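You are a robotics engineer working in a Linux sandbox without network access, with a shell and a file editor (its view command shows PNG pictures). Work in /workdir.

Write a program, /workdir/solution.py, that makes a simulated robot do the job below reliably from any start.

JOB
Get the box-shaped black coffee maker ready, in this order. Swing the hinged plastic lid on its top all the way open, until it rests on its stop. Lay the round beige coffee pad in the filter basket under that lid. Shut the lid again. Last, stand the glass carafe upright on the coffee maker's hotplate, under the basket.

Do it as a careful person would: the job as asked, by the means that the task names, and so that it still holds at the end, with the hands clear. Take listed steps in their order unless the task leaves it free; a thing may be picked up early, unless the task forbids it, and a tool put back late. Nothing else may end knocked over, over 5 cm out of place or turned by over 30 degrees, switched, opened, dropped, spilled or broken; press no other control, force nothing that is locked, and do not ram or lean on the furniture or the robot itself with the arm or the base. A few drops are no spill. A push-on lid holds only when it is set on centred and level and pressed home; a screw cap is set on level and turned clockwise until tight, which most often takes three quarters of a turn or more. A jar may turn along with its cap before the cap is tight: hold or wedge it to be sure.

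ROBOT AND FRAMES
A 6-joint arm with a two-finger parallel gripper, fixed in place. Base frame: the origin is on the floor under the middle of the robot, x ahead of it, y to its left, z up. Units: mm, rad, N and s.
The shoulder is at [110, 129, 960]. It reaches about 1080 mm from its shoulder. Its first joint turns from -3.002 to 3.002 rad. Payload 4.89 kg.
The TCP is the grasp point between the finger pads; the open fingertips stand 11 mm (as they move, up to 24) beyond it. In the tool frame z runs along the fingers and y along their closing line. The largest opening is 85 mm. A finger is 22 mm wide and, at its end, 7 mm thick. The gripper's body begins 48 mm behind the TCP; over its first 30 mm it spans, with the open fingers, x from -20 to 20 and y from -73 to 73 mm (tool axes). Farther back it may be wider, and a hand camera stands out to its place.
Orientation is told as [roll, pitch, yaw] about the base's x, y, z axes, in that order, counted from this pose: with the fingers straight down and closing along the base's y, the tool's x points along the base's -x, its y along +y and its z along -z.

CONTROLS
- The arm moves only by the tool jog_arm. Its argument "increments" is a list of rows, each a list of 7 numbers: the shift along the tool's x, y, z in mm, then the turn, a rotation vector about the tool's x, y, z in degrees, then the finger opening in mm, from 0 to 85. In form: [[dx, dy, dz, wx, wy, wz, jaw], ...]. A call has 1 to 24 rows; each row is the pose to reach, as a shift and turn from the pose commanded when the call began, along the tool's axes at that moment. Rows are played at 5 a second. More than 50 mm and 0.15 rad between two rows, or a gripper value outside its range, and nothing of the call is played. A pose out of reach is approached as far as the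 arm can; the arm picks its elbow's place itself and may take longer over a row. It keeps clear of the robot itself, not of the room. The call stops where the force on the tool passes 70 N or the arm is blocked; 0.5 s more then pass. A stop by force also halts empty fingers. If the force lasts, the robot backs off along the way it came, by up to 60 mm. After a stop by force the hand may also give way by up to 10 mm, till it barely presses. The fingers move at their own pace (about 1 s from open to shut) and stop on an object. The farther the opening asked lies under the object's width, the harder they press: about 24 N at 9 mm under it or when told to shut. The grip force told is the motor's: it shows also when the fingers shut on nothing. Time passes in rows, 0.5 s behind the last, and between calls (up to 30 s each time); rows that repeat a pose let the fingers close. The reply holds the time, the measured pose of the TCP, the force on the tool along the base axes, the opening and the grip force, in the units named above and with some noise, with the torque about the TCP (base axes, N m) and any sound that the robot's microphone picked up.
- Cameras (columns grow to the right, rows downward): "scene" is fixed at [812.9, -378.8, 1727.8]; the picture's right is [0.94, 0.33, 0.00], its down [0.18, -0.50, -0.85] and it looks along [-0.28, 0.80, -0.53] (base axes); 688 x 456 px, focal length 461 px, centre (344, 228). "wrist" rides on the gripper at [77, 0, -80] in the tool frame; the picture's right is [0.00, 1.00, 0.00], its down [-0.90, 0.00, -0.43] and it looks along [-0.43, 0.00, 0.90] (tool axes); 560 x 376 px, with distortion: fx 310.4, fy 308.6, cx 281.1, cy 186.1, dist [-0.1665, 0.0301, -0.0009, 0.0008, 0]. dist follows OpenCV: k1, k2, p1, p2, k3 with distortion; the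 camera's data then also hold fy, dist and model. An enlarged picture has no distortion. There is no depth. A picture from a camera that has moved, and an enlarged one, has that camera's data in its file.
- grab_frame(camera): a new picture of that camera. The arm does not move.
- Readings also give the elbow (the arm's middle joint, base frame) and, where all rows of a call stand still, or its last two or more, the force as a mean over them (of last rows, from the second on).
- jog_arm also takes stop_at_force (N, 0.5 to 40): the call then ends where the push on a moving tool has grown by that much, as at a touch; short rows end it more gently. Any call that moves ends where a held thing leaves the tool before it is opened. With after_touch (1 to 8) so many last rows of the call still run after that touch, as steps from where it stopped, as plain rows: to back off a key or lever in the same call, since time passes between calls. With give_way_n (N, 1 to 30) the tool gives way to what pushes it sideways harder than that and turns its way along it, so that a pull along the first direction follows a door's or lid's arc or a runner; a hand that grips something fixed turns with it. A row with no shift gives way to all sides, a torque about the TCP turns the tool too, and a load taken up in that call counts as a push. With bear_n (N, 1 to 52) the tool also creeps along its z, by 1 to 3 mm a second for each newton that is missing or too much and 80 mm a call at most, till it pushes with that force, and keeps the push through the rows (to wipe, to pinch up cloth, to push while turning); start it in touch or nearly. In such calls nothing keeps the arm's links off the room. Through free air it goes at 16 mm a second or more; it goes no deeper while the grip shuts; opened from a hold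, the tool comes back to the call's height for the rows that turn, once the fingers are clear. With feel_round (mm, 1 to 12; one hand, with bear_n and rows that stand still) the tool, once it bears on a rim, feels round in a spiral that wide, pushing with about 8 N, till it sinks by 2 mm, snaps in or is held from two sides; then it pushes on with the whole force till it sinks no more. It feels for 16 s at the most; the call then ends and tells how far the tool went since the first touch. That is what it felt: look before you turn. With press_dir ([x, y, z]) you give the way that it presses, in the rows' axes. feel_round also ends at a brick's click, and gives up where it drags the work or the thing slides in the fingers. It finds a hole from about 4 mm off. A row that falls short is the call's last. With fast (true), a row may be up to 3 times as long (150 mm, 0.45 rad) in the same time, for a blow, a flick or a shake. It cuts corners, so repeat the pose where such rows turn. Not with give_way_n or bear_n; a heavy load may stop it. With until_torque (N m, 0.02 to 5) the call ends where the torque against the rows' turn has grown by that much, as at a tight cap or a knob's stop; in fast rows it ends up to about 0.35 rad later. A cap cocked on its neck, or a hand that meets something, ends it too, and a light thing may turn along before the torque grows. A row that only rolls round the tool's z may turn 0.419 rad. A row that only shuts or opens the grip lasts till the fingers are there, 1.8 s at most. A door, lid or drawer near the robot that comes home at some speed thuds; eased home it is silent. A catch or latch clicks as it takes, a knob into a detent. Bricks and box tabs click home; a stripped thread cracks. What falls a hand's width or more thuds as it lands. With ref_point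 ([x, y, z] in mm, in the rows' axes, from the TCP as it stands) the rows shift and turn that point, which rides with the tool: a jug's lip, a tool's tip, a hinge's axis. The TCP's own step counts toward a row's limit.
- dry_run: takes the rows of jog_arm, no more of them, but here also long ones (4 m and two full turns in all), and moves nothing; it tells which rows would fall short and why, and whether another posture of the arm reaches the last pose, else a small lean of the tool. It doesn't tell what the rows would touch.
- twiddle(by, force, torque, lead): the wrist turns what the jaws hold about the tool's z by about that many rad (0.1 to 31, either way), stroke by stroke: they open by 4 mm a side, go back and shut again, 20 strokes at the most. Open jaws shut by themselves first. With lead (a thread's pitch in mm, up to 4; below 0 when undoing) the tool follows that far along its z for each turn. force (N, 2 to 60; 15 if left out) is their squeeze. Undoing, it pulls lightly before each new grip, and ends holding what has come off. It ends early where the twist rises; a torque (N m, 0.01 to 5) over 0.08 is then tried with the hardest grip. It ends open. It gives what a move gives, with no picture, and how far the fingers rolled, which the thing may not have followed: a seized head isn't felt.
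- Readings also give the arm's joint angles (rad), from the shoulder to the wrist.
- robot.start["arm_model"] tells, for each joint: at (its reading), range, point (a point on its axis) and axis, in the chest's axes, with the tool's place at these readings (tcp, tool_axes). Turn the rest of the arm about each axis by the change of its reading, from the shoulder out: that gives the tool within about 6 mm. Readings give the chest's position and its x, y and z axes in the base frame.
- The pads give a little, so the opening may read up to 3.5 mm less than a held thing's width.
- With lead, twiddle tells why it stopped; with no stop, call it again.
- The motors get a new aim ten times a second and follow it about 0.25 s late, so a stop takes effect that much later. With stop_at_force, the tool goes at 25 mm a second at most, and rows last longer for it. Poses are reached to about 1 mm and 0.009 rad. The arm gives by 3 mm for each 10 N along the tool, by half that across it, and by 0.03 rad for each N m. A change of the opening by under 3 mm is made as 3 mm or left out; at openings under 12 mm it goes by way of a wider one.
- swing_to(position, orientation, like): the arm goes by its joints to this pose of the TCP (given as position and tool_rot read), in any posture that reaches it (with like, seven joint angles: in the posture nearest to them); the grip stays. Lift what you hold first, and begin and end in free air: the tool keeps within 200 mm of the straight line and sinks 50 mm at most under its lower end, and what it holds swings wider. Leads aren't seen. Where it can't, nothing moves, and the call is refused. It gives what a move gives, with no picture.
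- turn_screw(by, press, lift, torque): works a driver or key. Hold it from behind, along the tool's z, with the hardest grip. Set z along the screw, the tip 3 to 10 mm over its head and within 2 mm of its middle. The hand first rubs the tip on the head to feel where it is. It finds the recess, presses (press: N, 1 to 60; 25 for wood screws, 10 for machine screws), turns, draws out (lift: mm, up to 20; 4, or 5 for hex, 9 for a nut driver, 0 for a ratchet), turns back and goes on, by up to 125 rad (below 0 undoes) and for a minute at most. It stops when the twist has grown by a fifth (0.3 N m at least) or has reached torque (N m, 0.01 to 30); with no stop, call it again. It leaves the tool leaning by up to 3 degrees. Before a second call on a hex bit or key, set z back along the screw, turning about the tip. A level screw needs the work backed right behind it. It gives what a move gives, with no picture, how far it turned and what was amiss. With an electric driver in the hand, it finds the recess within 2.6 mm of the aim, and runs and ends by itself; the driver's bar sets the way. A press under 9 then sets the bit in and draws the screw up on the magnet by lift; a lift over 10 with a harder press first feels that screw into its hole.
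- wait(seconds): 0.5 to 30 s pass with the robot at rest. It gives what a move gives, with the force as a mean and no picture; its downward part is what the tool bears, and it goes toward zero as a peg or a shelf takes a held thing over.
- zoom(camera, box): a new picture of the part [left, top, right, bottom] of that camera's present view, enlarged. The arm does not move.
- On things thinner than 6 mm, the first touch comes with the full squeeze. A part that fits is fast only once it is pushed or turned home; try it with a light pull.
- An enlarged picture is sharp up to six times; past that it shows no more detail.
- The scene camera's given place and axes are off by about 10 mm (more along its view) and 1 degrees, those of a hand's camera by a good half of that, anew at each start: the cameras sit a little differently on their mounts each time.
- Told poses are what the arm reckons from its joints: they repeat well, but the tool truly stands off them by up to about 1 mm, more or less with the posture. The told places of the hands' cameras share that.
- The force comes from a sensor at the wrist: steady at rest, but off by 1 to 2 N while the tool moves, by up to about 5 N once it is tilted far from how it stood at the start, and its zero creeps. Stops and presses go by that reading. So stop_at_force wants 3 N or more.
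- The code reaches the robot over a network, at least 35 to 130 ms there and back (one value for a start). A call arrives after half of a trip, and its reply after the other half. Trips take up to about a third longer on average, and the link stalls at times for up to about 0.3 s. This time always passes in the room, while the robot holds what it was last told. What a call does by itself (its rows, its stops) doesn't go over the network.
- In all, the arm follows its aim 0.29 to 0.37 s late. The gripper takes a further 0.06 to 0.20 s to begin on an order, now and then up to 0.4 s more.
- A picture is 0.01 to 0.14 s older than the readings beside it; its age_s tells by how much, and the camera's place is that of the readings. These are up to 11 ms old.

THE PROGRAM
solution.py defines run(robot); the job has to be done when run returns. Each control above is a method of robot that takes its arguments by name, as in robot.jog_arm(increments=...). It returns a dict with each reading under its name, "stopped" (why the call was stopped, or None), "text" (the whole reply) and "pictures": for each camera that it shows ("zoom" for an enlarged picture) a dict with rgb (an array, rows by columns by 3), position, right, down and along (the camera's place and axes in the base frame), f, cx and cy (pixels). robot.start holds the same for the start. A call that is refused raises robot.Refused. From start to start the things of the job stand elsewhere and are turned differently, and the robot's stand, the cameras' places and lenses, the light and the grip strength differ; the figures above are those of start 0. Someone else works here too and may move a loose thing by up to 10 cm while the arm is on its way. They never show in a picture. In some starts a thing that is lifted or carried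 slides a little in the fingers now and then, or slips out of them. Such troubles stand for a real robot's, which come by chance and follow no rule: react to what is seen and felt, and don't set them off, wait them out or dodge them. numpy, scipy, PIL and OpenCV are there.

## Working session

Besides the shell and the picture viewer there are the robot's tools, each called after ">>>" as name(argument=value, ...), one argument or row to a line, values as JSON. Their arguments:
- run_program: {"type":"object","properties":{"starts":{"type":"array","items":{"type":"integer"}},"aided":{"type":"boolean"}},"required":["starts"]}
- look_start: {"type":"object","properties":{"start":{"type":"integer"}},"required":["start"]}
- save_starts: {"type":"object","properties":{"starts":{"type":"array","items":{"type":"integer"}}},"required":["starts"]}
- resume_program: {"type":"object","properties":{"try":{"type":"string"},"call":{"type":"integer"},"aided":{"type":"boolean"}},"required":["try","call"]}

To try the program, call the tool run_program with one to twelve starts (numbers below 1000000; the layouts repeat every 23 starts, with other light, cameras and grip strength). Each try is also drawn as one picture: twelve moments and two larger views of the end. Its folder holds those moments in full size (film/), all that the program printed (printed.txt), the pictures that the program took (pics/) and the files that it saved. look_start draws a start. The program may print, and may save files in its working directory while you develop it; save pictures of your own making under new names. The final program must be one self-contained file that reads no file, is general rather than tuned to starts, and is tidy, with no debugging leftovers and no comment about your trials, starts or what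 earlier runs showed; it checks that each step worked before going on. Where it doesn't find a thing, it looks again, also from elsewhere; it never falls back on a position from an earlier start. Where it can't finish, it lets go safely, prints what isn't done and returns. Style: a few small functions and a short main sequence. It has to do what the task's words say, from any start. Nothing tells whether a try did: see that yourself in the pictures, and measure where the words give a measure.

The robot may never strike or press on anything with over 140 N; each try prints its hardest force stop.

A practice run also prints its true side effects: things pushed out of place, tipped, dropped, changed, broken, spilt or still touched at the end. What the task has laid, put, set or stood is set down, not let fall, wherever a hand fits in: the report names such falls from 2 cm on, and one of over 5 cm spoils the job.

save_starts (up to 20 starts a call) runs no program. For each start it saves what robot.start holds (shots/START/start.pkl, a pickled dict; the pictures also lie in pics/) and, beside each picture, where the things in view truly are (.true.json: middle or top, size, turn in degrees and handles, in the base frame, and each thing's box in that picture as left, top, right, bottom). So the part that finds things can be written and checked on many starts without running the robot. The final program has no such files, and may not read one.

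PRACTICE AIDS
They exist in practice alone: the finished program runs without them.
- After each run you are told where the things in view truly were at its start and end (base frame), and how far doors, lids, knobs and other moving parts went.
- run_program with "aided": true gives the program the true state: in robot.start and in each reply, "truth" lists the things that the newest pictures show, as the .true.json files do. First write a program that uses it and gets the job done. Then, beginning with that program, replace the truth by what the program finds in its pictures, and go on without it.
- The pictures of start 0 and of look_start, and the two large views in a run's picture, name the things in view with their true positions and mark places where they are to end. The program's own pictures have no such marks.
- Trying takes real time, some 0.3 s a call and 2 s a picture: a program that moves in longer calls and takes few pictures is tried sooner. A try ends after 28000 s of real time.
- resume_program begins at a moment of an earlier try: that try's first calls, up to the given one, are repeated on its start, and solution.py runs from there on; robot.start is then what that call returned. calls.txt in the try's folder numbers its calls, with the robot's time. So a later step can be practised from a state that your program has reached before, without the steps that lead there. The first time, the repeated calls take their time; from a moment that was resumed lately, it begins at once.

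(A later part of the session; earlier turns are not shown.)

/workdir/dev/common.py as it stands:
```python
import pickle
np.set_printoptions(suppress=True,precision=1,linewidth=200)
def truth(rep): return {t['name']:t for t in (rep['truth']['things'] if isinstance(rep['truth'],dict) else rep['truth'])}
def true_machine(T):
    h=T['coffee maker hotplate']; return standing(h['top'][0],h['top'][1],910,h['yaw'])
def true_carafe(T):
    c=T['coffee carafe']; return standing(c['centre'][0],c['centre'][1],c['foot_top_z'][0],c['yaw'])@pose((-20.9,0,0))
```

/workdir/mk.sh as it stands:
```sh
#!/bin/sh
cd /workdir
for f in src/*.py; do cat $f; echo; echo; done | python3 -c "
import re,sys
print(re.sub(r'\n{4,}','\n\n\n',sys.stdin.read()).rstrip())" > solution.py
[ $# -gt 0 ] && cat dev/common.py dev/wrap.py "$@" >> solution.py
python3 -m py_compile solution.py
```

>>> run_program(
  starts=[104,105,106,107,108,110,111,112,113,116],
)

```text
start 104: the program ran to its end; ended at 268 s after 145 calls; force stops 0; side effects: none; picture: runs/027_start104/film.png
truly, at the start (base frame, mm): coffee maker lid middle [749.0, 54.0, 1152.0], turned to -0.0 degrees (shut 0.0, open 88.0); coffee pad middle [834.0, -353.0, 918.0], turned -25.0 degrees; coffee carafe middle [762.0, -530.0, 966.0], turned -75.0 degrees; coffee maker hotplate top [724.0, 29.0, 948.0], turned -45.0 degrees
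truly, at the end (base frame, mm): coffee maker lid middle [738.0, 41.0, 1152.0], turned to -0.0 degrees (shut 0.0, open 88.0); coffee carafe middle [700.0, 1.0, 1003.0], turned -136.0 degrees; coffee maker hotplate top [712.0, 17.0, 947.0], turned -46.0 degrees; coffee maker power switch middle [680.0, -63.0, 926.0], turned to -0.0 degrees (shut 0.0, open 50.0); coffee maker middle [739.0, 42.0, 1030.0], turned -46.0 degrees; kettle lid middle [590.0, 142.0, 1130.0], turned to -0.0 degrees (shut 0.0, open 82.0); coffee tray middle [656.0, 99.0, 918.0], turned -46.0 degrees; kettle middle [574.0, 165.0, 1029.0], turned 125.0 degrees; kettle base middle [593.0, 139.0, 926.0], turned 125.0 degrees; mug middle [915.0, 87.0, 1399.0], turned 23.0 degrees; mug middle [989.0, 13.0, 1399.0], turned 23.0 degrees; mug middle [850.0, 155.0, 1399.0], turned 65.0 degrees; coffee maker cord middle [897.0, 233.0, 927.0]; mug middle [791.0, 212.0, 1399.0], turned 55.0 degrees
truly, parts that move: coffee maker lid turns from 0 (shut) to 88 (open) degrees: -0 at the start, -0 to 88 on the way, -0 at the end; kettle lid turns from 0 (shut) to 82 (open) degrees: -0 at the start, -0 to -0 on the way, -0 at the end; coffee maker power switch turns from 0 (shut) to 50 (open) degrees: -0 at the start, -0 to -0 on the way, -0 at the end; toaster browning dial turns from 0 (shut) to 250 (open) degrees: 100 at the start, 100 to 100 on the way, 100 at the end; toaster cancel button slides from 0 (shut) to 2 (open) mm: -0 at the start, -0 to -0 on the way, -0 at the end; crockery cupboard cutlery drawer slides from 0 (shut) to 440 (open) mm: 0 at the start, 0 to 0 on the way, 0 at the end; tea cupboard teaspoon drawer slides from 0 (shut) to 400 (open) mm: 0 at the start, 0 to 0 on the way, 0 at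 the end; hand soap dispenser pump slides from 0 (shut) to 15 (open) mm: -0 at the start, -0 to -0 on the way, -0 at the end
The coffee maker is ready.

start 105: the program ran to its end; ended at 281 s after 134 calls; force stops 0; side effects: none; picture: runs/027_start105/film.png
truly, at the start (base frame, mm): coffee maker lid middle [618.0, -392.0, 1152.0], turned to -0.0 degrees (shut 0.0, open 88.0); coffee pad middle [104.0, -706.0, 918.0], turned 169.0 degrees; coffee carafe middle [160.0, -940.0, 966.0], turned 116.0 degrees; coffee maker hotplate top [582.0, -392.0, 948.0], turned -90.0 degrees; kettle lid middle [577.0, -219.0, 1130.0], turned to -0.0 degrees (shut 0.0, open 82.0)
truly, at the end (base frame, mm): coffee maker lid middle [596.0, -393.0, 1152.0], turned to -0.0 degrees (shut 0.0, open 88.0); coffee carafe middle [542.0, -392.0, 1003.0], turned 180.0 degrees; coffee maker hotplate top [560.0, -393.0, 947.0], turned -91.0 degrees; coffee maker power switch middle [481.0, -427.0, 926.0], turned to -0.0 degrees (shut 0.0, open 50.0); coffee maker middle [597.0, -393.0, 1030.0], turned -91.0 degrees; coffee tray middle [578.0, -294.0, 918.0], turned -91.0 degrees; kettle lid middle [567.0, -217.0, 1130.0], turned to -0.0 degrees (shut 0.0, open 82.0); kettle middle [572.0, -189.0, 1029.0], turned 82.0 degrees; kettle base middle [567.0, -221.0, 926.0], turned 82.0 degrees; mug middle [758.0, -485.0, 1399.0], turned -22.0 degrees; mug middle [758.0, -590.0, 1399.0], turned -22.0 degrees; mug middle [759.0, -392.0, 1399.0], turned 20.0 degrees; kettle switch middle [670.0, -179.0, 953.0], turned to 0.0 degrees (shut 0.0, open 14.0); coffee maker cord middle [845.0, -370.0, 928.0]; mug middle [759.0, -309.0, 1399.0], turned 10.0 degrees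; hand sink hot tap middle [910.0, -587.0, 954.0], turned to 0.0 degrees (shut 0.0, open 120.0)
truly, parts that move: coffee maker lid turns from 0 (shut) to 88 (open) degrees: -0 at the start, -0 to 88 on the way, -0 at the end; kettle lid turns from 0 (shut) to 82 (open) degrees: -0 at the start, -0 to -0 on the way, -0 at the end; toaster cancel button slides from 0 (shut) to 2 (open) mm: -0 at the start, -0 to -0 on the way, -0 at the end; coffee maker power switch turns from 0 (shut) to 50 (open) degrees: -0 at the start, -0 to -0 on the way, -0 at the end; toaster browning dial turns from 0 (shut) to 250 (open) degrees: 100 at the start, 100 to 100 on the way, 100 at the end; tea cupboard teaspoon drawer slides from 0 (shut) to 400 (open) mm: 0 at the start, 0 to 0 on the way, 0 at the end; hand soap dispenser pump slides from 0 (shut) to 15 (open) mm: -0 at the start, -0 to -0 on the way, -0 at the end; crockery cupboard cutlery drawer slides from 0 (shut) to 440 (open) mm: 0 at the start, 0 to 0 on the way, 0 at the end
The coffee maker is ready.

start 106: the program ran to its end; ended at 275 s after 151 calls; force stops 0; side effects: none; picture: runs/027_start106/film.png
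truly, at the start (base frame, mm): coffee maker lid middle [392.0, 568.0, 1152.0], turned to -0.0 degrees (shut 0.0, open 88.0); coffee pad middle [823.0, 215.0, 918.0], turned -59.0 degrees; coffee carafe middle [1025.0, 234.0, 966.0], turned -100.0 degrees; coffee maker hotplate top [392.0, 532.0, 948.0], turned 0.0 degrees
truly, at the end (base frame, mm): coffee maker lid middle [393.0, 548.0, 1152.0], turned to -0.0 degrees (shut 0.0, open 88.0); coffee carafe middle [394.0, 493.0, 1003.0], turned -91.0 degrees; coffee maker hotplate top [393.0, 513.0, 947.0], turned -1.0 degrees; coffee maker power switch middle [426.0, 433.0, 926.0], turned to -0.0 degrees (shut 0.0, open 50.0); coffee maker middle [393.0, 550.0, 1030.0], turned -1.0 degrees; coffee tray middle [294.0, 531.0, 918.0], turned -2.0 degrees; kettle lid middle [217.0, 515.0, 1130.0], turned to -0.0 degrees (shut 0.0, open 82.0); mug middle [590.0, 708.0, 1399.0], turned 68.0 degrees; mug middle [485.0, 708.0, 1399.0], turned 68.0 degrees; kettle middle [190.0, 521.0, 1029.0], turned 170.0 degrees; kettle base middle [221.0, 515.0, 926.0], turned 170.0 degrees; mug middle [392.0, 709.0, 1399.0], turned 110.0 degrees; coffee maker cord middle [370.0, 797.0, 927.0]; mug middle [309.0, 709.0, 1399.0], turned 100.0 degrees
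truly, parts that move: coffee maker lid turns from 0 (shut) to 88 (open) degrees: -0 at the start, -0 to 88 on the way, -0 at the end; kettle lid turns from 0 (shut) to 82 (open) degrees: -0 at the start, -0 to -0 on the way, -0 at the end; toaster browning dial turns from 0 (shut) to 250 (open) degrees: 100 at the start, 100 to 100 on the way, 100 at the end; toaster cancel button slides from 0 (shut) to 2 (open) mm: -0 at the start, -0 to -0 on the way, -0 at the end; coffee maker power switch turns from 0 (shut) to 50 (open) degrees: -0 at the start, -0 to -0 on the way, -0 at the end; toaster lever slides from 0 (shut) to 76 (open) mm: -0 at the start, -0 to -0 on the way, -0 at the end; tea cupboard teaspoon drawer slides from 0 (shut) to 400 (open) mm: 0 at the start, 0 to 0 on the way, 0 at the end; hand soap dispenser pump slides from 0 (shut) to 15 (open) mm: -0 at the start, -0 to -0 on the way, -0 at the end
The coffee maker is ready.

start 107: the program ran to its end; ended at 359 s after 195 calls; force stops 0; side effects: none; picture: runs/027_start107/film.png
truly, at the start (base frame, mm): coffee maker lid middle [608.0, 478.0, 1152.0], turned to -0.0 degrees (shut 0.0, open 88.0); coffee pad middle [781.0, -220.0, 918.0], turned 8.0 degrees; coffee carafe middle [430.0, -348.0, 966.0], turned 10.0 degrees; coffee maker hotplate top [583.0, 453.0, 948.0], turned -45.0 degrees; tea and coffee cupboard door middle [686.0, -246.0, 1750.0], turned to 0.0 degrees (shut 0.0, open 105.0)
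truly, at the end (base frame, mm): coffee maker lid middle [587.0, 461.0, 1152.0], turned to -0.0 degrees (shut 0.0, open 88.0); coffee carafe middle [547.0, 424.0, 1003.0], turned -136.0 degrees; coffee maker hotplate top [562.0, 437.0, 947.0], turned -46.0 degrees; coffee maker power switch middle [529.0, 357.0, 926.0], turned to -0.0 degrees (shut 0.0, open 50.0); coffee maker middle [589.0, 462.0, 1030.0], turned -46.0 degrees; kettle lid middle [453.0, 570.0, 1130.0], turned to -0.0 degrees (shut 0.0, open 82.0); coffee tray middle [520.0, 527.0, 918.0], turned -46.0 degrees; mug middle [848.0, 437.0, 1399.0], turned 23.0 degrees; mug middle [773.0, 512.0, 1399.0], turned 23.0 degrees; kettle middle [437.0, 593.0, 1029.0], turned 125.0 degrees; kettle base middle [456.0, 567.0, 926.0], turned 125.0 degrees; mug middle [707.0, 578.0, 1399.0], turned 65.0 degrees; coffee maker cord middle [750.0, 653.0, 936.0]
truly, parts that move: coffee maker lid turns from 0 (shut) to 88 (open) degrees: -0 at the start, -0 to 88 on the way, -0 at the end; tea and coffee cupboard door turns from 0 (shut) to 105 (open) degrees: 0 at the start, 0 to 0 on the way, 0 at the end; coffee maker power switch turns from 0 (shut) to 50 (open) degrees: -0 at the start, -0 to -0 on the way, -0 at the end; toaster browning dial turns from 0 (shut) to 250 (open) degrees: 100 at the start, 100 to 100 on the way, 100 at the end; crockery cupboard cutlery drawer slides from 0 (shut) to 440 (open) mm: 0 at the start, 0 to 0 on the way, 0 at the end; kettle lid turns from 0 (shut) to 82 (open) degrees: -0 at the start, -0 to -0 on the way, -0 at the end; tea cupboard teaspoon drawer slides from 0 (shut) to 400 (open) mm: 0 at the start, 0 to 0 on the way, 0 at the end; hand soap dispenser pump slides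 from 0 (shut) to 15 (open) mm: -0 at the start, -0 to -0 on the way, -0 at the end
stand_carafe: the carafe stood off centre
The coffee maker is ready.

start 108: the program ran to its end; ended at 375 s after 209 calls; force stops 0; side effects: none; picture: runs/027_start108/film.png
truly, at the start (base frame, mm): coffee maker lid middle [442.0, 618.0, 1152.0], turned to -0.0 degrees (shut 0.0, open 88.0); coffee pad middle [983.0, 381.0, 918.0], turned -124.0 degrees; coffee carafe middle [821.0, 274.0, 966.0], turned -103.0 degrees; coffee maker hotplate top [442.0, 582.0, 948.0], turned 0.0 degrees
truly, at the end (base frame, mm): coffee maker lid middle [442.0, 599.0, 1152.0], turned to -0.0 degrees (shut 0.0, open 88.0); coffee carafe middle [442.0, 543.0, 1003.0], turned -91.0 degrees; coffee maker hotplate top [441.0, 564.0, 947.0], turned -1.0 degrees; coffee maker power switch middle [475.0, 485.0, 926.0], turned to -0.0 degrees (shut 0.0, open 50.0); coffee maker middle [442.0, 601.0, 1030.0], turned -1.0 degrees; kettle lid middle [266.0, 567.0, 1130.0], turned to -0.0 degrees (shut 0.0, open 82.0); coffee tray middle [344.0, 583.0, 918.0], turned -2.0 degrees; kettle middle [239.0, 572.0, 1029.0], turned 170.0 degrees; kettle base middle [270.0, 567.0, 926.0], turned 170.0 degrees; mug middle [640.0, 758.0, 1399.0], turned 68.0 degrees; mug middle [535.0, 758.0, 1399.0], turned 68.0 degrees; mug middle [442.0, 761.0, 1399.0], turned 109.0 degrees
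truly, parts that move: coffee maker lid turns from 0 (shut) to 88 (open) degrees: -0 at the start, -0 to 88 on the way, -0 at the end; coffee maker power switch turns from 0 (shut) to 50 (open) degrees: -0 at the start, -0 to -0 on the way, -0 at the end; toaster browning dial turns from 0 (shut) to 250 (open) degrees: 100 at the start, 100 to 100 on the way, 100 at the end; kettle lid turns from 0 (shut) to 82 (open) degrees: -0 at the start, -0 to -0 on the way, -0 at the end; tea cupboard teaspoon drawer slides from 0 (shut) to 400 (open) mm: 0 at the start, 0 to 0 on the way, 0 at the end; hand soap dispenser pump slides from 0 (shut) to 15 (open) mm: -0 at the start, -0 to -0 on the way, -0 at the end; toaster lever slides from 0 (shut) to 76 (open) mm: -0 at the start, -0 to -0 on the way, -0 at the end; toaster cancel button slides from 0 (shut) to 2 (open) mm: -0 at the start, -0 to -0 on the way, -0 at the end
stand_carafe: the carafe was held up on its way
The coffee maker is ready.

start 110: the program ran to its end; ended at 283 s after 146 calls; force stops 0; side effects: none; picture: runs/027_start110/film.png
truly, at the start (base frame, mm): coffee maker lid middle [442.0, 618.0, 1152.0], turned to -0.0 degrees (shut 0.0, open 88.0); coffee pad middle [755.0, 266.0, 918.0], turned 178.0 degrees; coffee carafe middle [993.0, 197.0, 966.0], turned -91.0 degrees; coffee maker hotplate top [442.0, 582.0, 948.0], turned 0.0 degrees; kettle lid middle [269.0, 577.0, 1130.0], turned to -0.0 degrees (shut 0.0, open 82.0)
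truly, at the end (base frame, mm): coffee maker lid middle [441.0, 589.0, 1152.0], turned to -0.0 degrees (shut 0.0, open 88.0); coffee carafe middle [442.0, 533.0, 1003.0], turned -90.0 degrees; coffee maker hotplate top [441.0, 553.0, 947.0], turned 1.0 degrees; coffee maker power switch middle [477.0, 475.0, 926.0], turned to -0.0 degrees (shut 0.0, open 50.0); coffee maker middle [441.0, 590.0, 1030.0], turned 1.0 degrees; kettle lid middle [268.0, 574.0, 1130.0], turned to -0.0 degrees (shut 0.0, open 82.0); coffee tray middle [345.0, 592.0, 918.0], turned -1.0 degrees; kettle middle [241.0, 579.0, 1029.0], turned 171.0 degrees; kettle base middle [272.0, 574.0, 926.0], turned 171.0 degrees; mug middle [640.0, 758.0, 1399.0], turned 68.0 degrees; mug middle [535.0, 758.0, 1399.0], turned 68.0 degrees; mug middle [442.0, 759.0, 1399.0], turned 110.0 degrees
truly, parts that move: coffee maker lid turns from 0 (shut) to 88 (open) degrees: -0 at the start, -0 to 88 on the way, -0 at the end; kettle lid turns from 0 (shut) to 82 (open) degrees: -0 at the start, -0 to -0 on the way, -0 at the end; toaster browning dial turns from 0 (shut) to 250 (open) degrees: 100 at the start, 100 to 100 on the way, 100 at the end; coffee maker power switch turns from 0 (shut) to 50 (open) degrees: -0 at the start, -0 to -0 on the way, -0 at the end; tea cupboard teaspoon drawer slides from 0 (shut) to 400 (open) mm: 0 at the start, 0 to 0 on the way, 0 at the end; hand soap dispenser pump slides from 0 (shut) to 15 (open) mm: -0 at the start, -0 to -0 on the way, -0 at the end; crockery cupboard cutlery drawer slides from 0 (shut) to 440 (open) mm: 0 at the start, 0 to 0 on the way, 0 at the end; toaster cancel button slides from 0 (shut) to 2 (open) mm: -0 at the start, -0 to -0 on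 the way, -0 at the end
The coffee maker is ready.

start 111: the program ran to its end; ended at 274 s after 145 calls; force stops 0; side effects: none; picture: runs/027_start111/film.png
truly, at the start (base frame, mm): coffee maker lid middle [392.0, 618.0, 1152.0], turned to -0.0 degrees (shut 0.0, open 88.0); coffee pad middle [726.0, 396.0, 918.0], turned -62.0 degrees; coffee carafe middle [789.0, 220.0, 966.0], turned 81.0 degrees; coffee maker hotplate top [392.0, 582.0, 948.0], turned 0.0 degrees; mug middle [207.0, 745.0, 1399.0], turned 180.0 degrees; kettle lid middle [219.0, 577.0, 1130.0], turned to -0.0 degrees (shut 0.0, open 82.0); mug middle [309.0, 759.0, 1399.0], turned 100.0 degrees
truly, at the end (base frame, mm): coffee maker lid middle [393.0, 602.0, 1152.0], turned to -0.0 degrees (shut 0.0, open 88.0); coffee carafe middle [392.0, 541.0, 1003.0], turned -90.0 degrees; coffee maker hotplate top [392.0, 567.0, 947.0], turned -1.0 degrees; coffee maker power switch middle [426.0, 488.0, 926.0], turned to -0.0 degrees (shut 0.0, open 50.0); coffee maker middle [393.0, 604.0, 1030.0], turned -1.0 degrees; coffee tray middle [294.0, 585.0, 918.0], turned -1.0 degrees; kettle lid middle [217.0, 568.0, 1130.0], turned to -0.0 degrees (shut 0.0, open 82.0); mug middle [590.0, 758.0, 1399.0], turned 68.0 degrees; mug middle [485.0, 758.0, 1399.0], turned 68.0 degrees; kettle middle [190.0, 573.0, 1029.0], turned 170.0 degrees; kettle base middle [221.0, 568.0, 926.0], turned 170.0 degrees; mug middle [392.0, 761.0, 1399.0], turned 109.0 degrees; mug middle [309.0, 759.0, 1399.0], turned 100.0 degrees; coffee maker cord middle [369.0, 850.0, 926.0]
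truly, parts that move: coffee maker lid turns from 0 (shut) to 88 (open) degrees: -0 at the start, -0 to 87.7 on the way, -0 at the end; kettle lid turns from 0 (shut) to 82 (open) degrees: -0 at the start, -0 to -0 on the way, -0 at the end; coffee maker power switch turns from 0 (shut) to 50 (open) degrees: -0 at the start, -0 to -0 on the way, -0 at the end; toaster browning dial turns from 0 (shut) to 250 (open) degrees: 100 at the start, 100 to 100 on the way, 100 at the end; tea cupboard teaspoon drawer slides from 0 (shut) to 400 (open) mm: 0 at the start, 0 to 0 on the way, 0 at the end; hand soap dispenser pump slides from 0 (shut) to 15 (open) mm: -0 at the start, -0 to -0 on the way, -0 at the end; toaster cancel button slides from 0 (shut) to 2 (open) mm: -0 at the start, -0 to -0 on the way, -0 at the end; toaster lever slides from 0 (shut) to 76 (open) mm: -0 at the start, -0 to -0 on the way, -0 at the end
The coffee maker is ready.

start 112: the program ran to its end; ended at 304 s after 169 calls; force stops 0; side effects: none; picture: runs/027_start112/film.png
truly, at the start (base frame, mm): coffee maker lid middle [442.0, 618.0, 1152.0], turned to -0.0 degrees (shut 0.0, open 88.0); coffee pad middle [1026.0, 311.0, 918.0], turned -21.0 degrees; coffee carafe middle [970.0, 65.0, 966.0], turned 95.0 degrees; coffee maker hotplate top [442.0, 582.0, 948.0], turned 0.0 degrees; mug middle [257.0, 745.0, 1399.0], turned 180.0 degrees; kettle lid middle [269.0, 577.0, 1130.0], turned to -0.0 degrees (shut 0.0, open 82.0)
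truly, at the end (base frame, mm): coffee maker lid middle [443.0, 602.0, 1152.0], turned to -0.0 degrees (shut 0.0, open 88.0); coffee carafe middle [442.0, 546.0, 1003.0], turned -90.0 degrees; coffee maker hotplate top [443.0, 566.0, 947.0], turned 0.0 degrees; coffee maker power switch middle [477.0, 487.0, 926.0], turned to -0.0 degrees (shut 0.0, open 50.0); coffee maker middle [443.0, 603.0, 1030.0], turned 0.0 degrees; kettle lid middle [267.0, 567.0, 1130.0], turned to -0.0 degrees (shut 0.0, open 82.0); coffee tray middle [344.0, 584.0, 918.0], turned -1.0 degrees; kettle middle [240.0, 572.0, 1029.0], turned 171.0 degrees; kettle base middle [271.0, 567.0, 926.0], turned 171.0 degrees; mug middle [640.0, 758.0, 1399.0], turned 68.0 degrees; mug middle [535.0, 758.0, 1399.0], turned 68.0 degrees; mug middle [442.0, 761.0, 1399.0], turned 109.0 degrees
truly, parts that move: coffee maker lid turns from 0 (shut) to 88 (open) degrees: -0 at the start, -0 to 87.9 on the way, -0 at the end; kettle lid turns from 0 (shut) to 82 (open) degrees: -0 at the start, -0 to -0 on the way, -0 at the end; toaster browning dial turns from 0 (shut) to 250 (open) degrees: 100 at the start, 100 to 100 on the way, 100 at the end; coffee maker power switch turns from 0 (shut) to 50 (open) degrees: -0 at the start, -0 to -0 on the way, -0 at the end; crockery cupboard cutlery drawer slides from 0 (shut) to 440 (open) mm: 0 at the start, 0 to 0 on the way, 0 at the end; tea cupboard teaspoon drawer slides from 0 (shut) to 400 (open) mm: 0 at the start, 0 to 0 on the way, 0 at the end; hand soap dispenser pump slides from 0 (shut) to 15 (open) mm: -0 at the start, -0 to -0 on the way, -0 at the end; toaster cancel button slides from 0 (shut) to 2 (open) mm: -0 at the start, -0 to -0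 on the way, -0 at the end
The coffee maker is ready.

start 113: the program ran to its end; ended at 284 s after 145 calls; force stops 0; side effects: none; picture: runs/027_start113/film.png
truly, at the start (base frame, mm): coffee maker lid middle [392.0, 618.0, 1152.0], turned to -0.0 degrees (shut 0.0, open 88.0); coffee pad middle [777.0, 277.0, 918.0], turned 89.0 degrees; coffee carafe middle [767.0, 128.0, 966.0], turned 24.0 degrees; coffee maker hotplate top [392.0, 582.0, 948.0], turned 0.0 degrees
truly, at the end (base frame, mm): coffee maker lid middle [392.0, 598.0, 1152.0], turned to -0.0 degrees (shut 0.0, open 88.0); coffee carafe middle [391.0, 543.0, 1003.0], turned -91.0 degrees; coffee maker hotplate top [391.0, 563.0, 947.0], turned -1.0 degrees; coffee maker power switch middle [425.0, 483.0, 926.0], turned to -0.0 degrees (shut 0.0, open 50.0); coffee maker middle [392.0, 600.0, 1030.0], turned -1.0 degrees; coffee tray middle [294.0, 581.0, 918.0], turned -2.0 degrees; kettle lid middle [216.0, 566.0, 1130.0], turned to -0.0 degrees (shut 0.0, open 82.0); mug middle [590.0, 758.0, 1399.0], turned 68.0 degrees; mug middle [485.0, 758.0, 1399.0], turned 68.0 degrees; kettle middle [189.0, 572.0, 1029.0], turned 170.0 degrees; kettle base middle [220.0, 566.0, 926.0], turned 170.0 degrees; mug middle [392.0, 759.0, 1399.0], turned 110.0 degrees; coffee maker cord middle [370.0, 847.0, 927.0]; mug middle [309.0, 759.0, 1399.0], turned 100.0 degrees
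truly, parts that move: coffee maker lid turns from 0 (shut) to 88 (open) degrees: -0 at the start, -0 to 88 on the way, -0 at the end; coffee maker power switch turns from 0 (shut) to 50 (open) degrees: -0 at the start, -0 to -0 on the way, -0 at the end; toaster browning dial turns from 0 (shut) to 250 (open) degrees: 100 at the start, 100 to 100 on the way, 100 at the end; kettle lid turns from 0 (shut) to 82 (open) degrees: -0 at the start, -0 to -0 on the way, -0 at the end; tea cupboard teaspoon drawer slides from 0 (shut) to 400 (open) mm: 0 at the start, 0 to 0 on the way, 0 at the end; hand soap dispenser pump slides from 0 (shut) to 15 (open) mm: -0 at the start, -0 to -0 on the way, -0 at the end; kettle switch turns from 0 (shut) to 14 (open) degrees: 0 at the start, 0 to 0 on the way, 0 at the end; crockery cupboard cutlery drawer slides from 0 (shut) to 440 (open) mm: 0 at the start, 0 to 0 on the way, 0 at the end
The coffee maker is ready.

start 116: the program ran to its end; ended at 411 s after 222 calls; force stops 0; side effects: none; picture: runs/027_start116/film.png
truly, at the start (base frame, mm): coffee maker lid middle [442.0, 668.0, 1152.0], turned to -0.0 degrees (shut 0.0, open 88.0); coffee pad middle [785.0, 423.0, 918.0], turned 169.0 degrees; coffee carafe middle [1089.0, 82.0, 966.0], turned -19.0 degrees; coffee maker hotplate top [442.0, 632.0, 948.0], turned 0.0 degrees
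truly, at the end (base frame, mm): coffee maker lid middle [442.0, 645.0, 1152.0], turned to -0.0 degrees (shut 0.0, open 88.0); coffee carafe middle [442.0, 590.0, 1003.0], turned -90.0 degrees; coffee maker hotplate top [442.0, 610.0, 947.0], turned -1.0 degrees; coffee maker power switch middle [475.0, 530.0, 926.0], turned to -0.0 degrees (shut 0.0, open 50.0); coffee maker middle [442.0, 646.0, 1030.0], turned -1.0 degrees; coffee tray middle [344.0, 628.0, 918.0], turned -2.0 degrees; kettle lid middle [266.0, 618.0, 1130.0], turned to -0.0 degrees (shut 0.0, open 82.0); kettle middle [238.0, 622.0, 1029.0], turned 172.0 degrees; kettle base middle [270.0, 618.0, 926.0], turned 172.0 degrees; mug middle [535.0, 808.0, 1399.0], turned 68.0 degrees; mug middle [640.0, 808.0, 1399.0], turned 68.0 degrees; mug middle [442.0, 809.0, 1399.0], turned 110.0 degrees; coffee maker cord middle [420.0, 894.0, 928.0]
truly, parts that move: coffee maker lid turns from 0 (shut) to 88 (open) degrees: -0 at the start, -0 to 88 on the way, -0 at the end; coffee maker power switch turns from 0 (shut) to 50 (open) degrees: -0 at the start, -0 to -0 on the way, -0 at the end; toaster browning dial turns from 0 (shut) to 250 (open) degrees: 100 at the start, 100 to 100 on the way, 100 at the end; kettle lid turns from 0 (shut) to 82 (open) degrees: -0 at the start, -0 to -0 on the way, -0 at the end; tea cupboard teaspoon drawer slides from 0 (shut) to 400 (open) mm: 0 at the start, 0 to 0 on the way, 0 at the end; toaster cancel button slides from 0 (shut) to 2 (open) mm: -0 at the start, -0 to -0 on the way, -0 at the end; toaster lever slides from 0 (shut) to 76 (open) mm: -0 at the start, -0 to -0 on the way, -0 at the end; kettle switch turns from 0 (shut) to 14 (open) degrees: 0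 at the start, 0 to 0 on the way, 0 at the end
stand_carafe: the carafe was held up on its way
stand_carafe: the carafe was held up on its way
The coffee maker is ready.
```

```bash
cd /workdir && cp solution.py final_v1.py && ls runs/027_start104 runs/027_start104/pics | head -14 && cat > chk.py <<'E'
import sys,glob,json,cv2,numpy as np,re,os
top=[];bot=[]
for d in sorted(glob.glob(f'runs/{sys.argv[1]}_start*')):
    hits=[]
    for f in sorted(glob.glob(d+'/pics/*wrist.json')):
        j=json.load(open(f)); j=j.get('camera',j) if isinstance(j.get('camera',j),dict) else j
        p=np.array(j['position']); a=np.array(j['along'])
        if p[2]>1300 and abs((p+300*a)[2]-1089)<25 and a[2]<-.7: hits.append(f)
    im=cv2.imread(hits[-1][:-4]+'png')[98:278,190:370]; im=cv2.resize(im,(260,260),interpolation=cv2.INTER_CUBIC)
    cv2.putText(im,d.split('start')[1],(4,20),0,.7,(0,255,255),2); top.append(im)
    z=sorted(glob.glob(d+'/pics/*zoom.png'))[-2]; bot.append(cv2.resize(cv2.imread(z)[::-1,::-1],(260,175),interpolation=cv2.INTER_AREA))
T=[np.vstack(x) for x in zip(top,bot)]
while len(T)%5: T.append(T[0]*0)
im=np.vstack([np.hstack(T[i:i+5]) for i in range(0,len(T),5)]); cv2.imwrite('v/a.png',(255*(im/255)**.7).astype(np.uint8))
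E
python3 chk.py 027
```

```text
runs/027_start104:
calls.txt
film
film.png
pics
printed.txt
solution.py

runs/027_start104/pics:
000_scene.json
000_scene.png
000_wrist.json
000_wrist.png
001_scene.json
```

View /workdir/v/a.png

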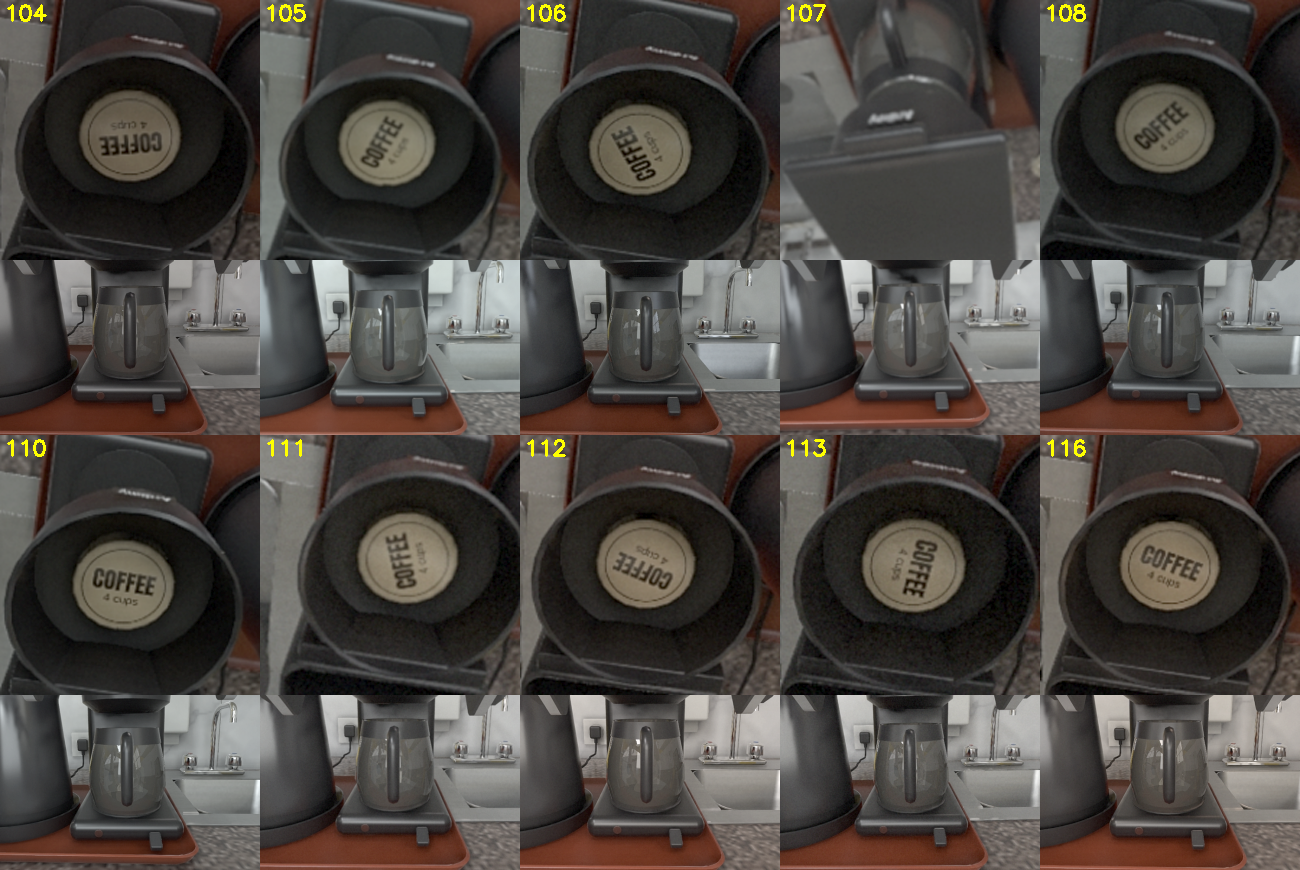

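```bash
cd /workdir && sed -i 's/a\[2\]<-.7/a[2]<-.86/' chk.py && python3 chk.py 027 && python3 -c "
import cv2; im=cv2.imread('v/a.png'); cv2.imwrite('v/a.png',im[:435,780:1040])"; ./mk.sh dev/full.py
```

```text
(no output)
```

View /workdir/v/a.png

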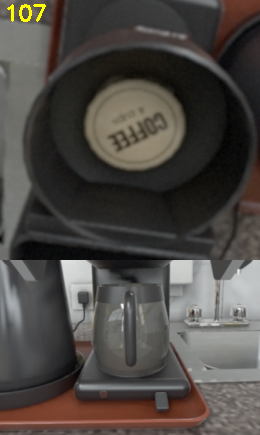

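>>> run_program(
  starts=[107,108,116],
  aided=true,
)

```text
start 107: the program ran to its end; ended at 299 s after 163 calls; force stops 0; side effects: none; picture: runs/028_start107/film.png
truly, at the start (base frame, mm): coffee maker lid middle [608.0, 478.0, 1152.0], turned to -0.0 degrees (shut 0.0, open 88.0); coffee pad middle [781.0, -220.0, 918.0], turned 8.0 degrees; coffee carafe middle [430.0, -348.0, 966.0], turned 10.0 degrees; coffee maker hotplate top [583.0, 453.0, 948.0], turned -45.0 degrees; tea and coffee cupboard door middle [686.0, -246.0, 1750.0], turned to 0.0 degrees (shut 0.0, open 105.0)
truly, at the end (base frame, mm): coffee maker lid middle [589.0, 459.0, 1152.0], turned to -0.0 degrees (shut 0.0, open 88.0); coffee carafe middle [550.0, 420.0, 1003.0], turned -134.0 degrees; coffee maker hotplate top [564.0, 434.0, 947.0], turned -45.0 degrees; coffee maker power switch middle [533.0, 353.0, 926.0], turned to -0.0 degrees (shut 0.0, open 50.0); coffee maker middle [590.0, 460.0, 1030.0], turned -45.0 degrees; coffee tray middle [520.0, 527.0, 918.0], turned -46.0 degrees; kettle lid middle [454.0, 570.0, 1130.0], turned to -0.0 degrees (shut 0.0, open 82.0); mug middle [848.0, 437.0, 1399.0], turned 23.0 degrees; mug middle [773.0, 512.0, 1399.0], turned 23.0 degrees; kettle middle [438.0, 593.0, 1029.0], turned 125.0 degrees; kettle base middle [456.0, 567.0, 926.0], turned 125.0 degrees; mug middle [707.0, 578.0, 1399.0], turned 65.0 degrees; coffee maker cord middle [750.0, 653.0, 936.0]
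truly, parts that move: coffee maker lid turns from 0 (shut) to 88 (open) degrees: -0 at the start, -0 to 88 on the way, -0 at the end; tea and coffee cupboard door turns from 0 (shut) to 105 (open) degrees: 0 at the start, 0 to 0 on the way, 0 at the end; coffee maker power switch turns from 0 (shut) to 50 (open) degrees: -0 at the start, -0 to -0 on the way, -0 at the end; toaster browning dial turns from 0 (shut) to 250 (open) degrees: 100 at the start, 100 to 100 on the way, 100 at the end; crockery cupboard cutlery drawer slides from 0 (shut) to 440 (open) mm: 0 at the start, 0 to 0 on the way, 0 at the end; kettle lid turns from 0 (shut) to 82 (open) degrees: -0 at the start, -0 to -0 on the way, -0 at the end; tea cupboard teaspoon drawer slides from 0 (shut) to 400 (open) mm: 0 at the start, 0 to 0 on the way, 0 at the end; hand soap dispenser pump slides from 0 (shut) to 15 (open) mm: -0 at the start, -0 to -0 on the way, -0 at the end
The coffee maker is ready.

start 108: the program ran to its end; ended at 304 s after 173 calls; force stops 0; side effects: none; picture: runs/028_start108/film.png
truly, at the start (base frame, mm): coffee maker lid middle [442.0, 618.0, 1152.0], turned to -0.0 degrees (shut 0.0, open 88.0); coffee pad middle [983.0, 381.0, 918.0], turned -124.0 degrees; coffee carafe middle [821.0, 274.0, 966.0], turned -103.0 degrees; coffee maker hotplate top [442.0, 582.0, 948.0], turned 0.0 degrees
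truly, at the end (base frame, mm): coffee maker lid middle [443.0, 598.0, 1152.0], turned to -0.0 degrees (shut 0.0, open 88.0); coffee carafe middle [443.0, 538.0, 1003.0], turned -91.0 degrees; coffee maker hotplate top [442.0, 562.0, 947.0], turned -1.0 degrees; coffee maker power switch middle [476.0, 483.0, 926.0], turned to -0.0 degrees (shut 0.0, open 50.0); coffee maker middle [443.0, 599.0, 1030.0], turned -1.0 degrees; kettle lid middle [267.0, 566.0, 1130.0], turned to -0.0 degrees (shut 0.0, open 82.0); coffee tray middle [344.0, 581.0, 918.0], turned -2.0 degrees; kettle middle [239.0, 571.0, 1029.0], turned 171.0 degrees; kettle base middle [270.0, 566.0, 926.0], turned 171.0 degrees; mug middle [640.0, 758.0, 1399.0], turned 68.0 degrees; mug middle [535.0, 758.0, 1399.0], turned 68.0 degrees; mug middle [442.0, 759.0, 1399.0], turned 110.0 degrees
truly, parts that move: coffee maker lid turns from 0 (shut) to 88 (open) degrees: -0 at the start, -0 to 88 on the way, -0 at the end; coffee maker power switch turns from 0 (shut) to 50 (open) degrees: -0 at the start, -0 to -0 on the way, -0 at the end; toaster browning dial turns from 0 (shut) to 250 (open) degrees: 100 at the start, 100 to 100 on the way, 100 at the end; kettle lid turns from 0 (shut) to 82 (open) degrees: -0 at the start, -0 to -0 on the way, -0 at the end; tea cupboard teaspoon drawer slides from 0 (shut) to 400 (open) mm: 0 at the start, 0 to 0 on the way, 0 at the end; hand soap dispenser pump slides from 0 (shut) to 15 (open) mm: -0 at the start, -0 to -0 on the way, -0 at the end; toaster lever slides from 0 (shut) to 76 (open) mm: -0 at the start, -0 to -0 on the way, -0 at the end; toaster cancel button slides from 0 (shut) to 2 (open) mm: -0 at the start, -0 to -0 on the way, -0 at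 the end
The coffee maker is ready.

start 116: the program ran to its end; ended at 312 s after 174 calls; force stops 0; side effects: none; picture: runs/028_start116/film.png
truly, at the start (base frame, mm): coffee maker lid middle [442.0, 668.0, 1152.0], turned to -0.0 degrees (shut 0.0, open 88.0); coffee pad middle [785.0, 423.0, 918.0], turned 169.0 degrees; coffee carafe middle [1089.0, 82.0, 966.0], turned -19.0 degrees; coffee maker hotplate top [442.0, 632.0, 948.0], turned 0.0 degrees
truly, at the end (base frame, mm): coffee maker lid middle [442.0, 643.0, 1152.0], turned to -0.0 degrees (shut 0.0, open 88.0); coffee carafe middle [442.0, 587.0, 1003.0], turned -90.0 degrees; coffee maker hotplate top [442.0, 607.0, 947.0], turned -1.0 degrees; coffee maker power switch middle [475.0, 528.0, 926.0], turned to -0.0 degrees (shut 0.0, open 50.0); coffee maker middle [442.0, 644.0, 1030.0], turned -1.0 degrees; coffee tray middle [344.0, 626.0, 918.0], turned -2.0 degrees; kettle lid middle [266.0, 618.0, 1130.0], turned to -0.0 degrees (shut 0.0, open 82.0); kettle middle [238.0, 622.0, 1029.0], turned 172.0 degrees; kettle base middle [269.0, 618.0, 926.0], turned 172.0 degrees; mug middle [535.0, 808.0, 1399.0], turned 68.0 degrees; mug middle [640.0, 808.0, 1399.0], turned 68.0 degrees; mug middle [442.0, 809.0, 1399.0], turned 110.0 degrees; coffee maker cord middle [421.0, 892.0, 929.0]
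truly, parts that move: coffee maker lid turns from 0 (shut) to 88 (open) degrees: -0 at the start, -0 to 88 on the way, -0 at the end; coffee maker power switch turns from 0 (shut) to 50 (open) degrees: -0 at the start, -0 to -0 on the way, -0 at the end; toaster browning dial turns from 0 (shut) to 250 (open) degrees: 100 at the start, 100 to 100 on the way, 100 at the end; kettle lid turns from 0 (shut) to 82 (open) degrees: -0 at the start, -0 to -0 on the way, -0 at the end; tea cupboard teaspoon drawer slides from 0 (shut) to 400 (open) mm: 0 at the start, 0 to 0 on the way, 0 at the end; toaster cancel button slides from 0 (shut) to 2 (open) mm: -0 at the start, -0 to -0 on the way, -0 at the end; toaster lever slides from 0 (shut) to 76 (open) mm: -0 at the start, -0 to -0 on the way, -0 at the end; kettle switch turns from 0 (shut) to 14 (open) degrees: 0 at the start, 0 to 0 on the way, 0 at the end
The coffee maker is ready.
```

```bash
cd /workdir && cp final_v1.py solution.py; for s in 107 108 116; do echo == $s; grep -hE "take|set_down|stop|off |stand_|lay_" runs/028_start$s/log.txt | grep -v "out of reach" | cut -c1-110; done
```

```text
== 107
[75] take pad True pitch 90 open 64.0 1.00/0/0 1.00/0/0 1.00/0/0 1.00/0/0
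[82] set_down at +11.3 pad [0.2 0.9 1.2]
[114] take afe False pitch 71 open 36.5 0.76/0/2 0.79/0/2 0.21/2/83
[129] take afe True pitch 71 open 4.5 0.80/0/2 0.81/0/2 0.80/0/2 0.80/0/2
[135] set_down at +0.7 afe [1.2 3.1 1.9] -3.6 tilt 2
[149] take afe True pitch 36 open 13.4 0.75/5/2 0.73/5/2 0.83/4/2 0.81/4/2
[157] set_down at +0.4 afe [-0.5 -0.4  1.7] -0.6
[163] carafe_on_hotplate afe [-1.3  1.1  1. ] 0.8 sh 0.69 off [-2.4  1.3 38. ] -88.6
== 108
[77] take afe True pitch 30 open 13.6 0.91/5/2 0.94/5/2 0.87/6/2 0.88/6/2
[83] set_down at +-0.6 afe [1.4 0.5 0.6] -0.4
[99] take pad True pitch 60 open 63.6 1.00/1/2 1.00/0/2 1.00/1/2 0.96/0/2
[105] set_down at +0.2 pad [ 1.3  1.  -0.2]
[118] take pad True pitch 90 open 63.6 1.00/0/1 1.00/0/1 1.00/1/1 1.00/0/1
[124] set_down at +11.3 pad [0.8 1.3 0.5]
[160] take afe True pitch 30 open 13.6 0.90/5/2 0.88/5/2 0.79/5/2 0.76/4/2
[167] set_down at +3.3 afe [0.2 3.9 6.7] 0.0 tilt 3
[173] carafe_on_hotplate afe [3.  0.1 1. ] -1.1 sh 0.71 off [ 2.4 -5.1 38. ] -91.8
== 116
[80] take pad True pitch 90 open 63.9 1.00/0/2 1.00/0/2 1.00/0/2 1.00/1/2
[86] set_down at +10.8 pad [-0.1 -0.6  0.6]
[122] take afe True pitch 44 open 8.8 0.98/0/2 0.88/0/2 0.94/0/2 0.87/0/2
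[128] set_down at +5.2 afe [-4.4  2.5  7.4] -3.3 tilt 5
[141] take afe True pitch 71 open 4.4 0.77/0/3 0.77/1/3 0.82/0/3 0.85/0/3
[147] set_down at +-0.3 afe [0.1 2.1 0.1] -2.6 tilt 2
[161] take afe True pitch 30 open 13.3 0.85/4/2 0.86/4/2 0.81/5/2 0.87/2/2
[168] set_down at +-0.5 afe [ 2.2 -1.2  0.3] -1.1
[174] carafe_on_hotplate afe [ 1.4 -2.3  1. ] -0.9 sh 0.74 off [-0.2 -0.4 38. ] -90.1
```

```bash
cd /workdir && cmp solution.py final_v1.py && cmp solution.py runs/027_start104/solution.py && echo "solution.py is the tested file"; awk '$2>225 && $2<400' runs/027_start116/calls.txt | awk '{printf "%s:%s:%s ", $1,$2,substr($4,1,1)}' | cut -c1-1400; echo; ls runs/027_start116/film
```

```text
solution.py is the tested file
122:226.9:j 123:228.0:j 124:231.9:j 125:233.8:j 126:235.5:j 127:239.9:j 128:239.9:g 129:240.0:z 130:245.2:j 131:245.3:g 132:247.3:j 133:247.3:g 134:249.1:j 135:249.1:g 136:250.9:j 137:251.0:g 138:252.8:j 139:254.9:j 140:260.4:j 141:263.0:j 142:268.5:j 143:269.4:j 144:272.4:j 145:274.3:j 146:276.0:j 147:277.7:j 148:282.9:j 149:282.9:g 150:283.0:z 151:286.0:j 152:286.0:g 153:286.1:z 154:288.7:j 155:288.7:g 156:288.8:z 157:292.4:j 158:292.4:g 159:292.5:z 160:295.9:g 161:301.6:j 162:303.5:j 163:303.6:g 164:303.7:z 165:308.9:j 166:309.0:g 167:311.0:j 168:311.0:g 169:312.8:j 170:312.9:g 171:314.8:j 172:314.9:g 173:316.5:j 174:318.4:j 175:324.0:j 176:326.7:j 177:332.2:j 178:333.4:j 179:335.6:j 180:337.6:j 181:339.3:j 182:341.2:j 183:346.6:j 184:346.7:g 185:346.7:z 186:349.9:j 187:350.0:g 188:350.1:z 189:352.8:j 190:352.9:g 191:352.9:z 192:356.5:j 193:356.6:g 194:356.6:z 195:360.1:g 196:365.8:j 197:367.7:j 198:367.8:g 199:367.8:z 200:373.1:j 201:373.1:g 202:375.3:j 203:375.4:g 204:377.4:j 205:377.4:g 206:379.2:j 207:379.2:g 208:380.8:j 209:382.7:j 210:388.6:j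 211:389.5:j 212:395.0:j 213:397.9:j 

00_0s.png
01_22s.png
02_55s.png
03_72s.png
04_103s.png
05_123s.png
06_153s.png
07_193s.png
08_247s.png
09_289s.png
10_350s.png
11_411s.png
```

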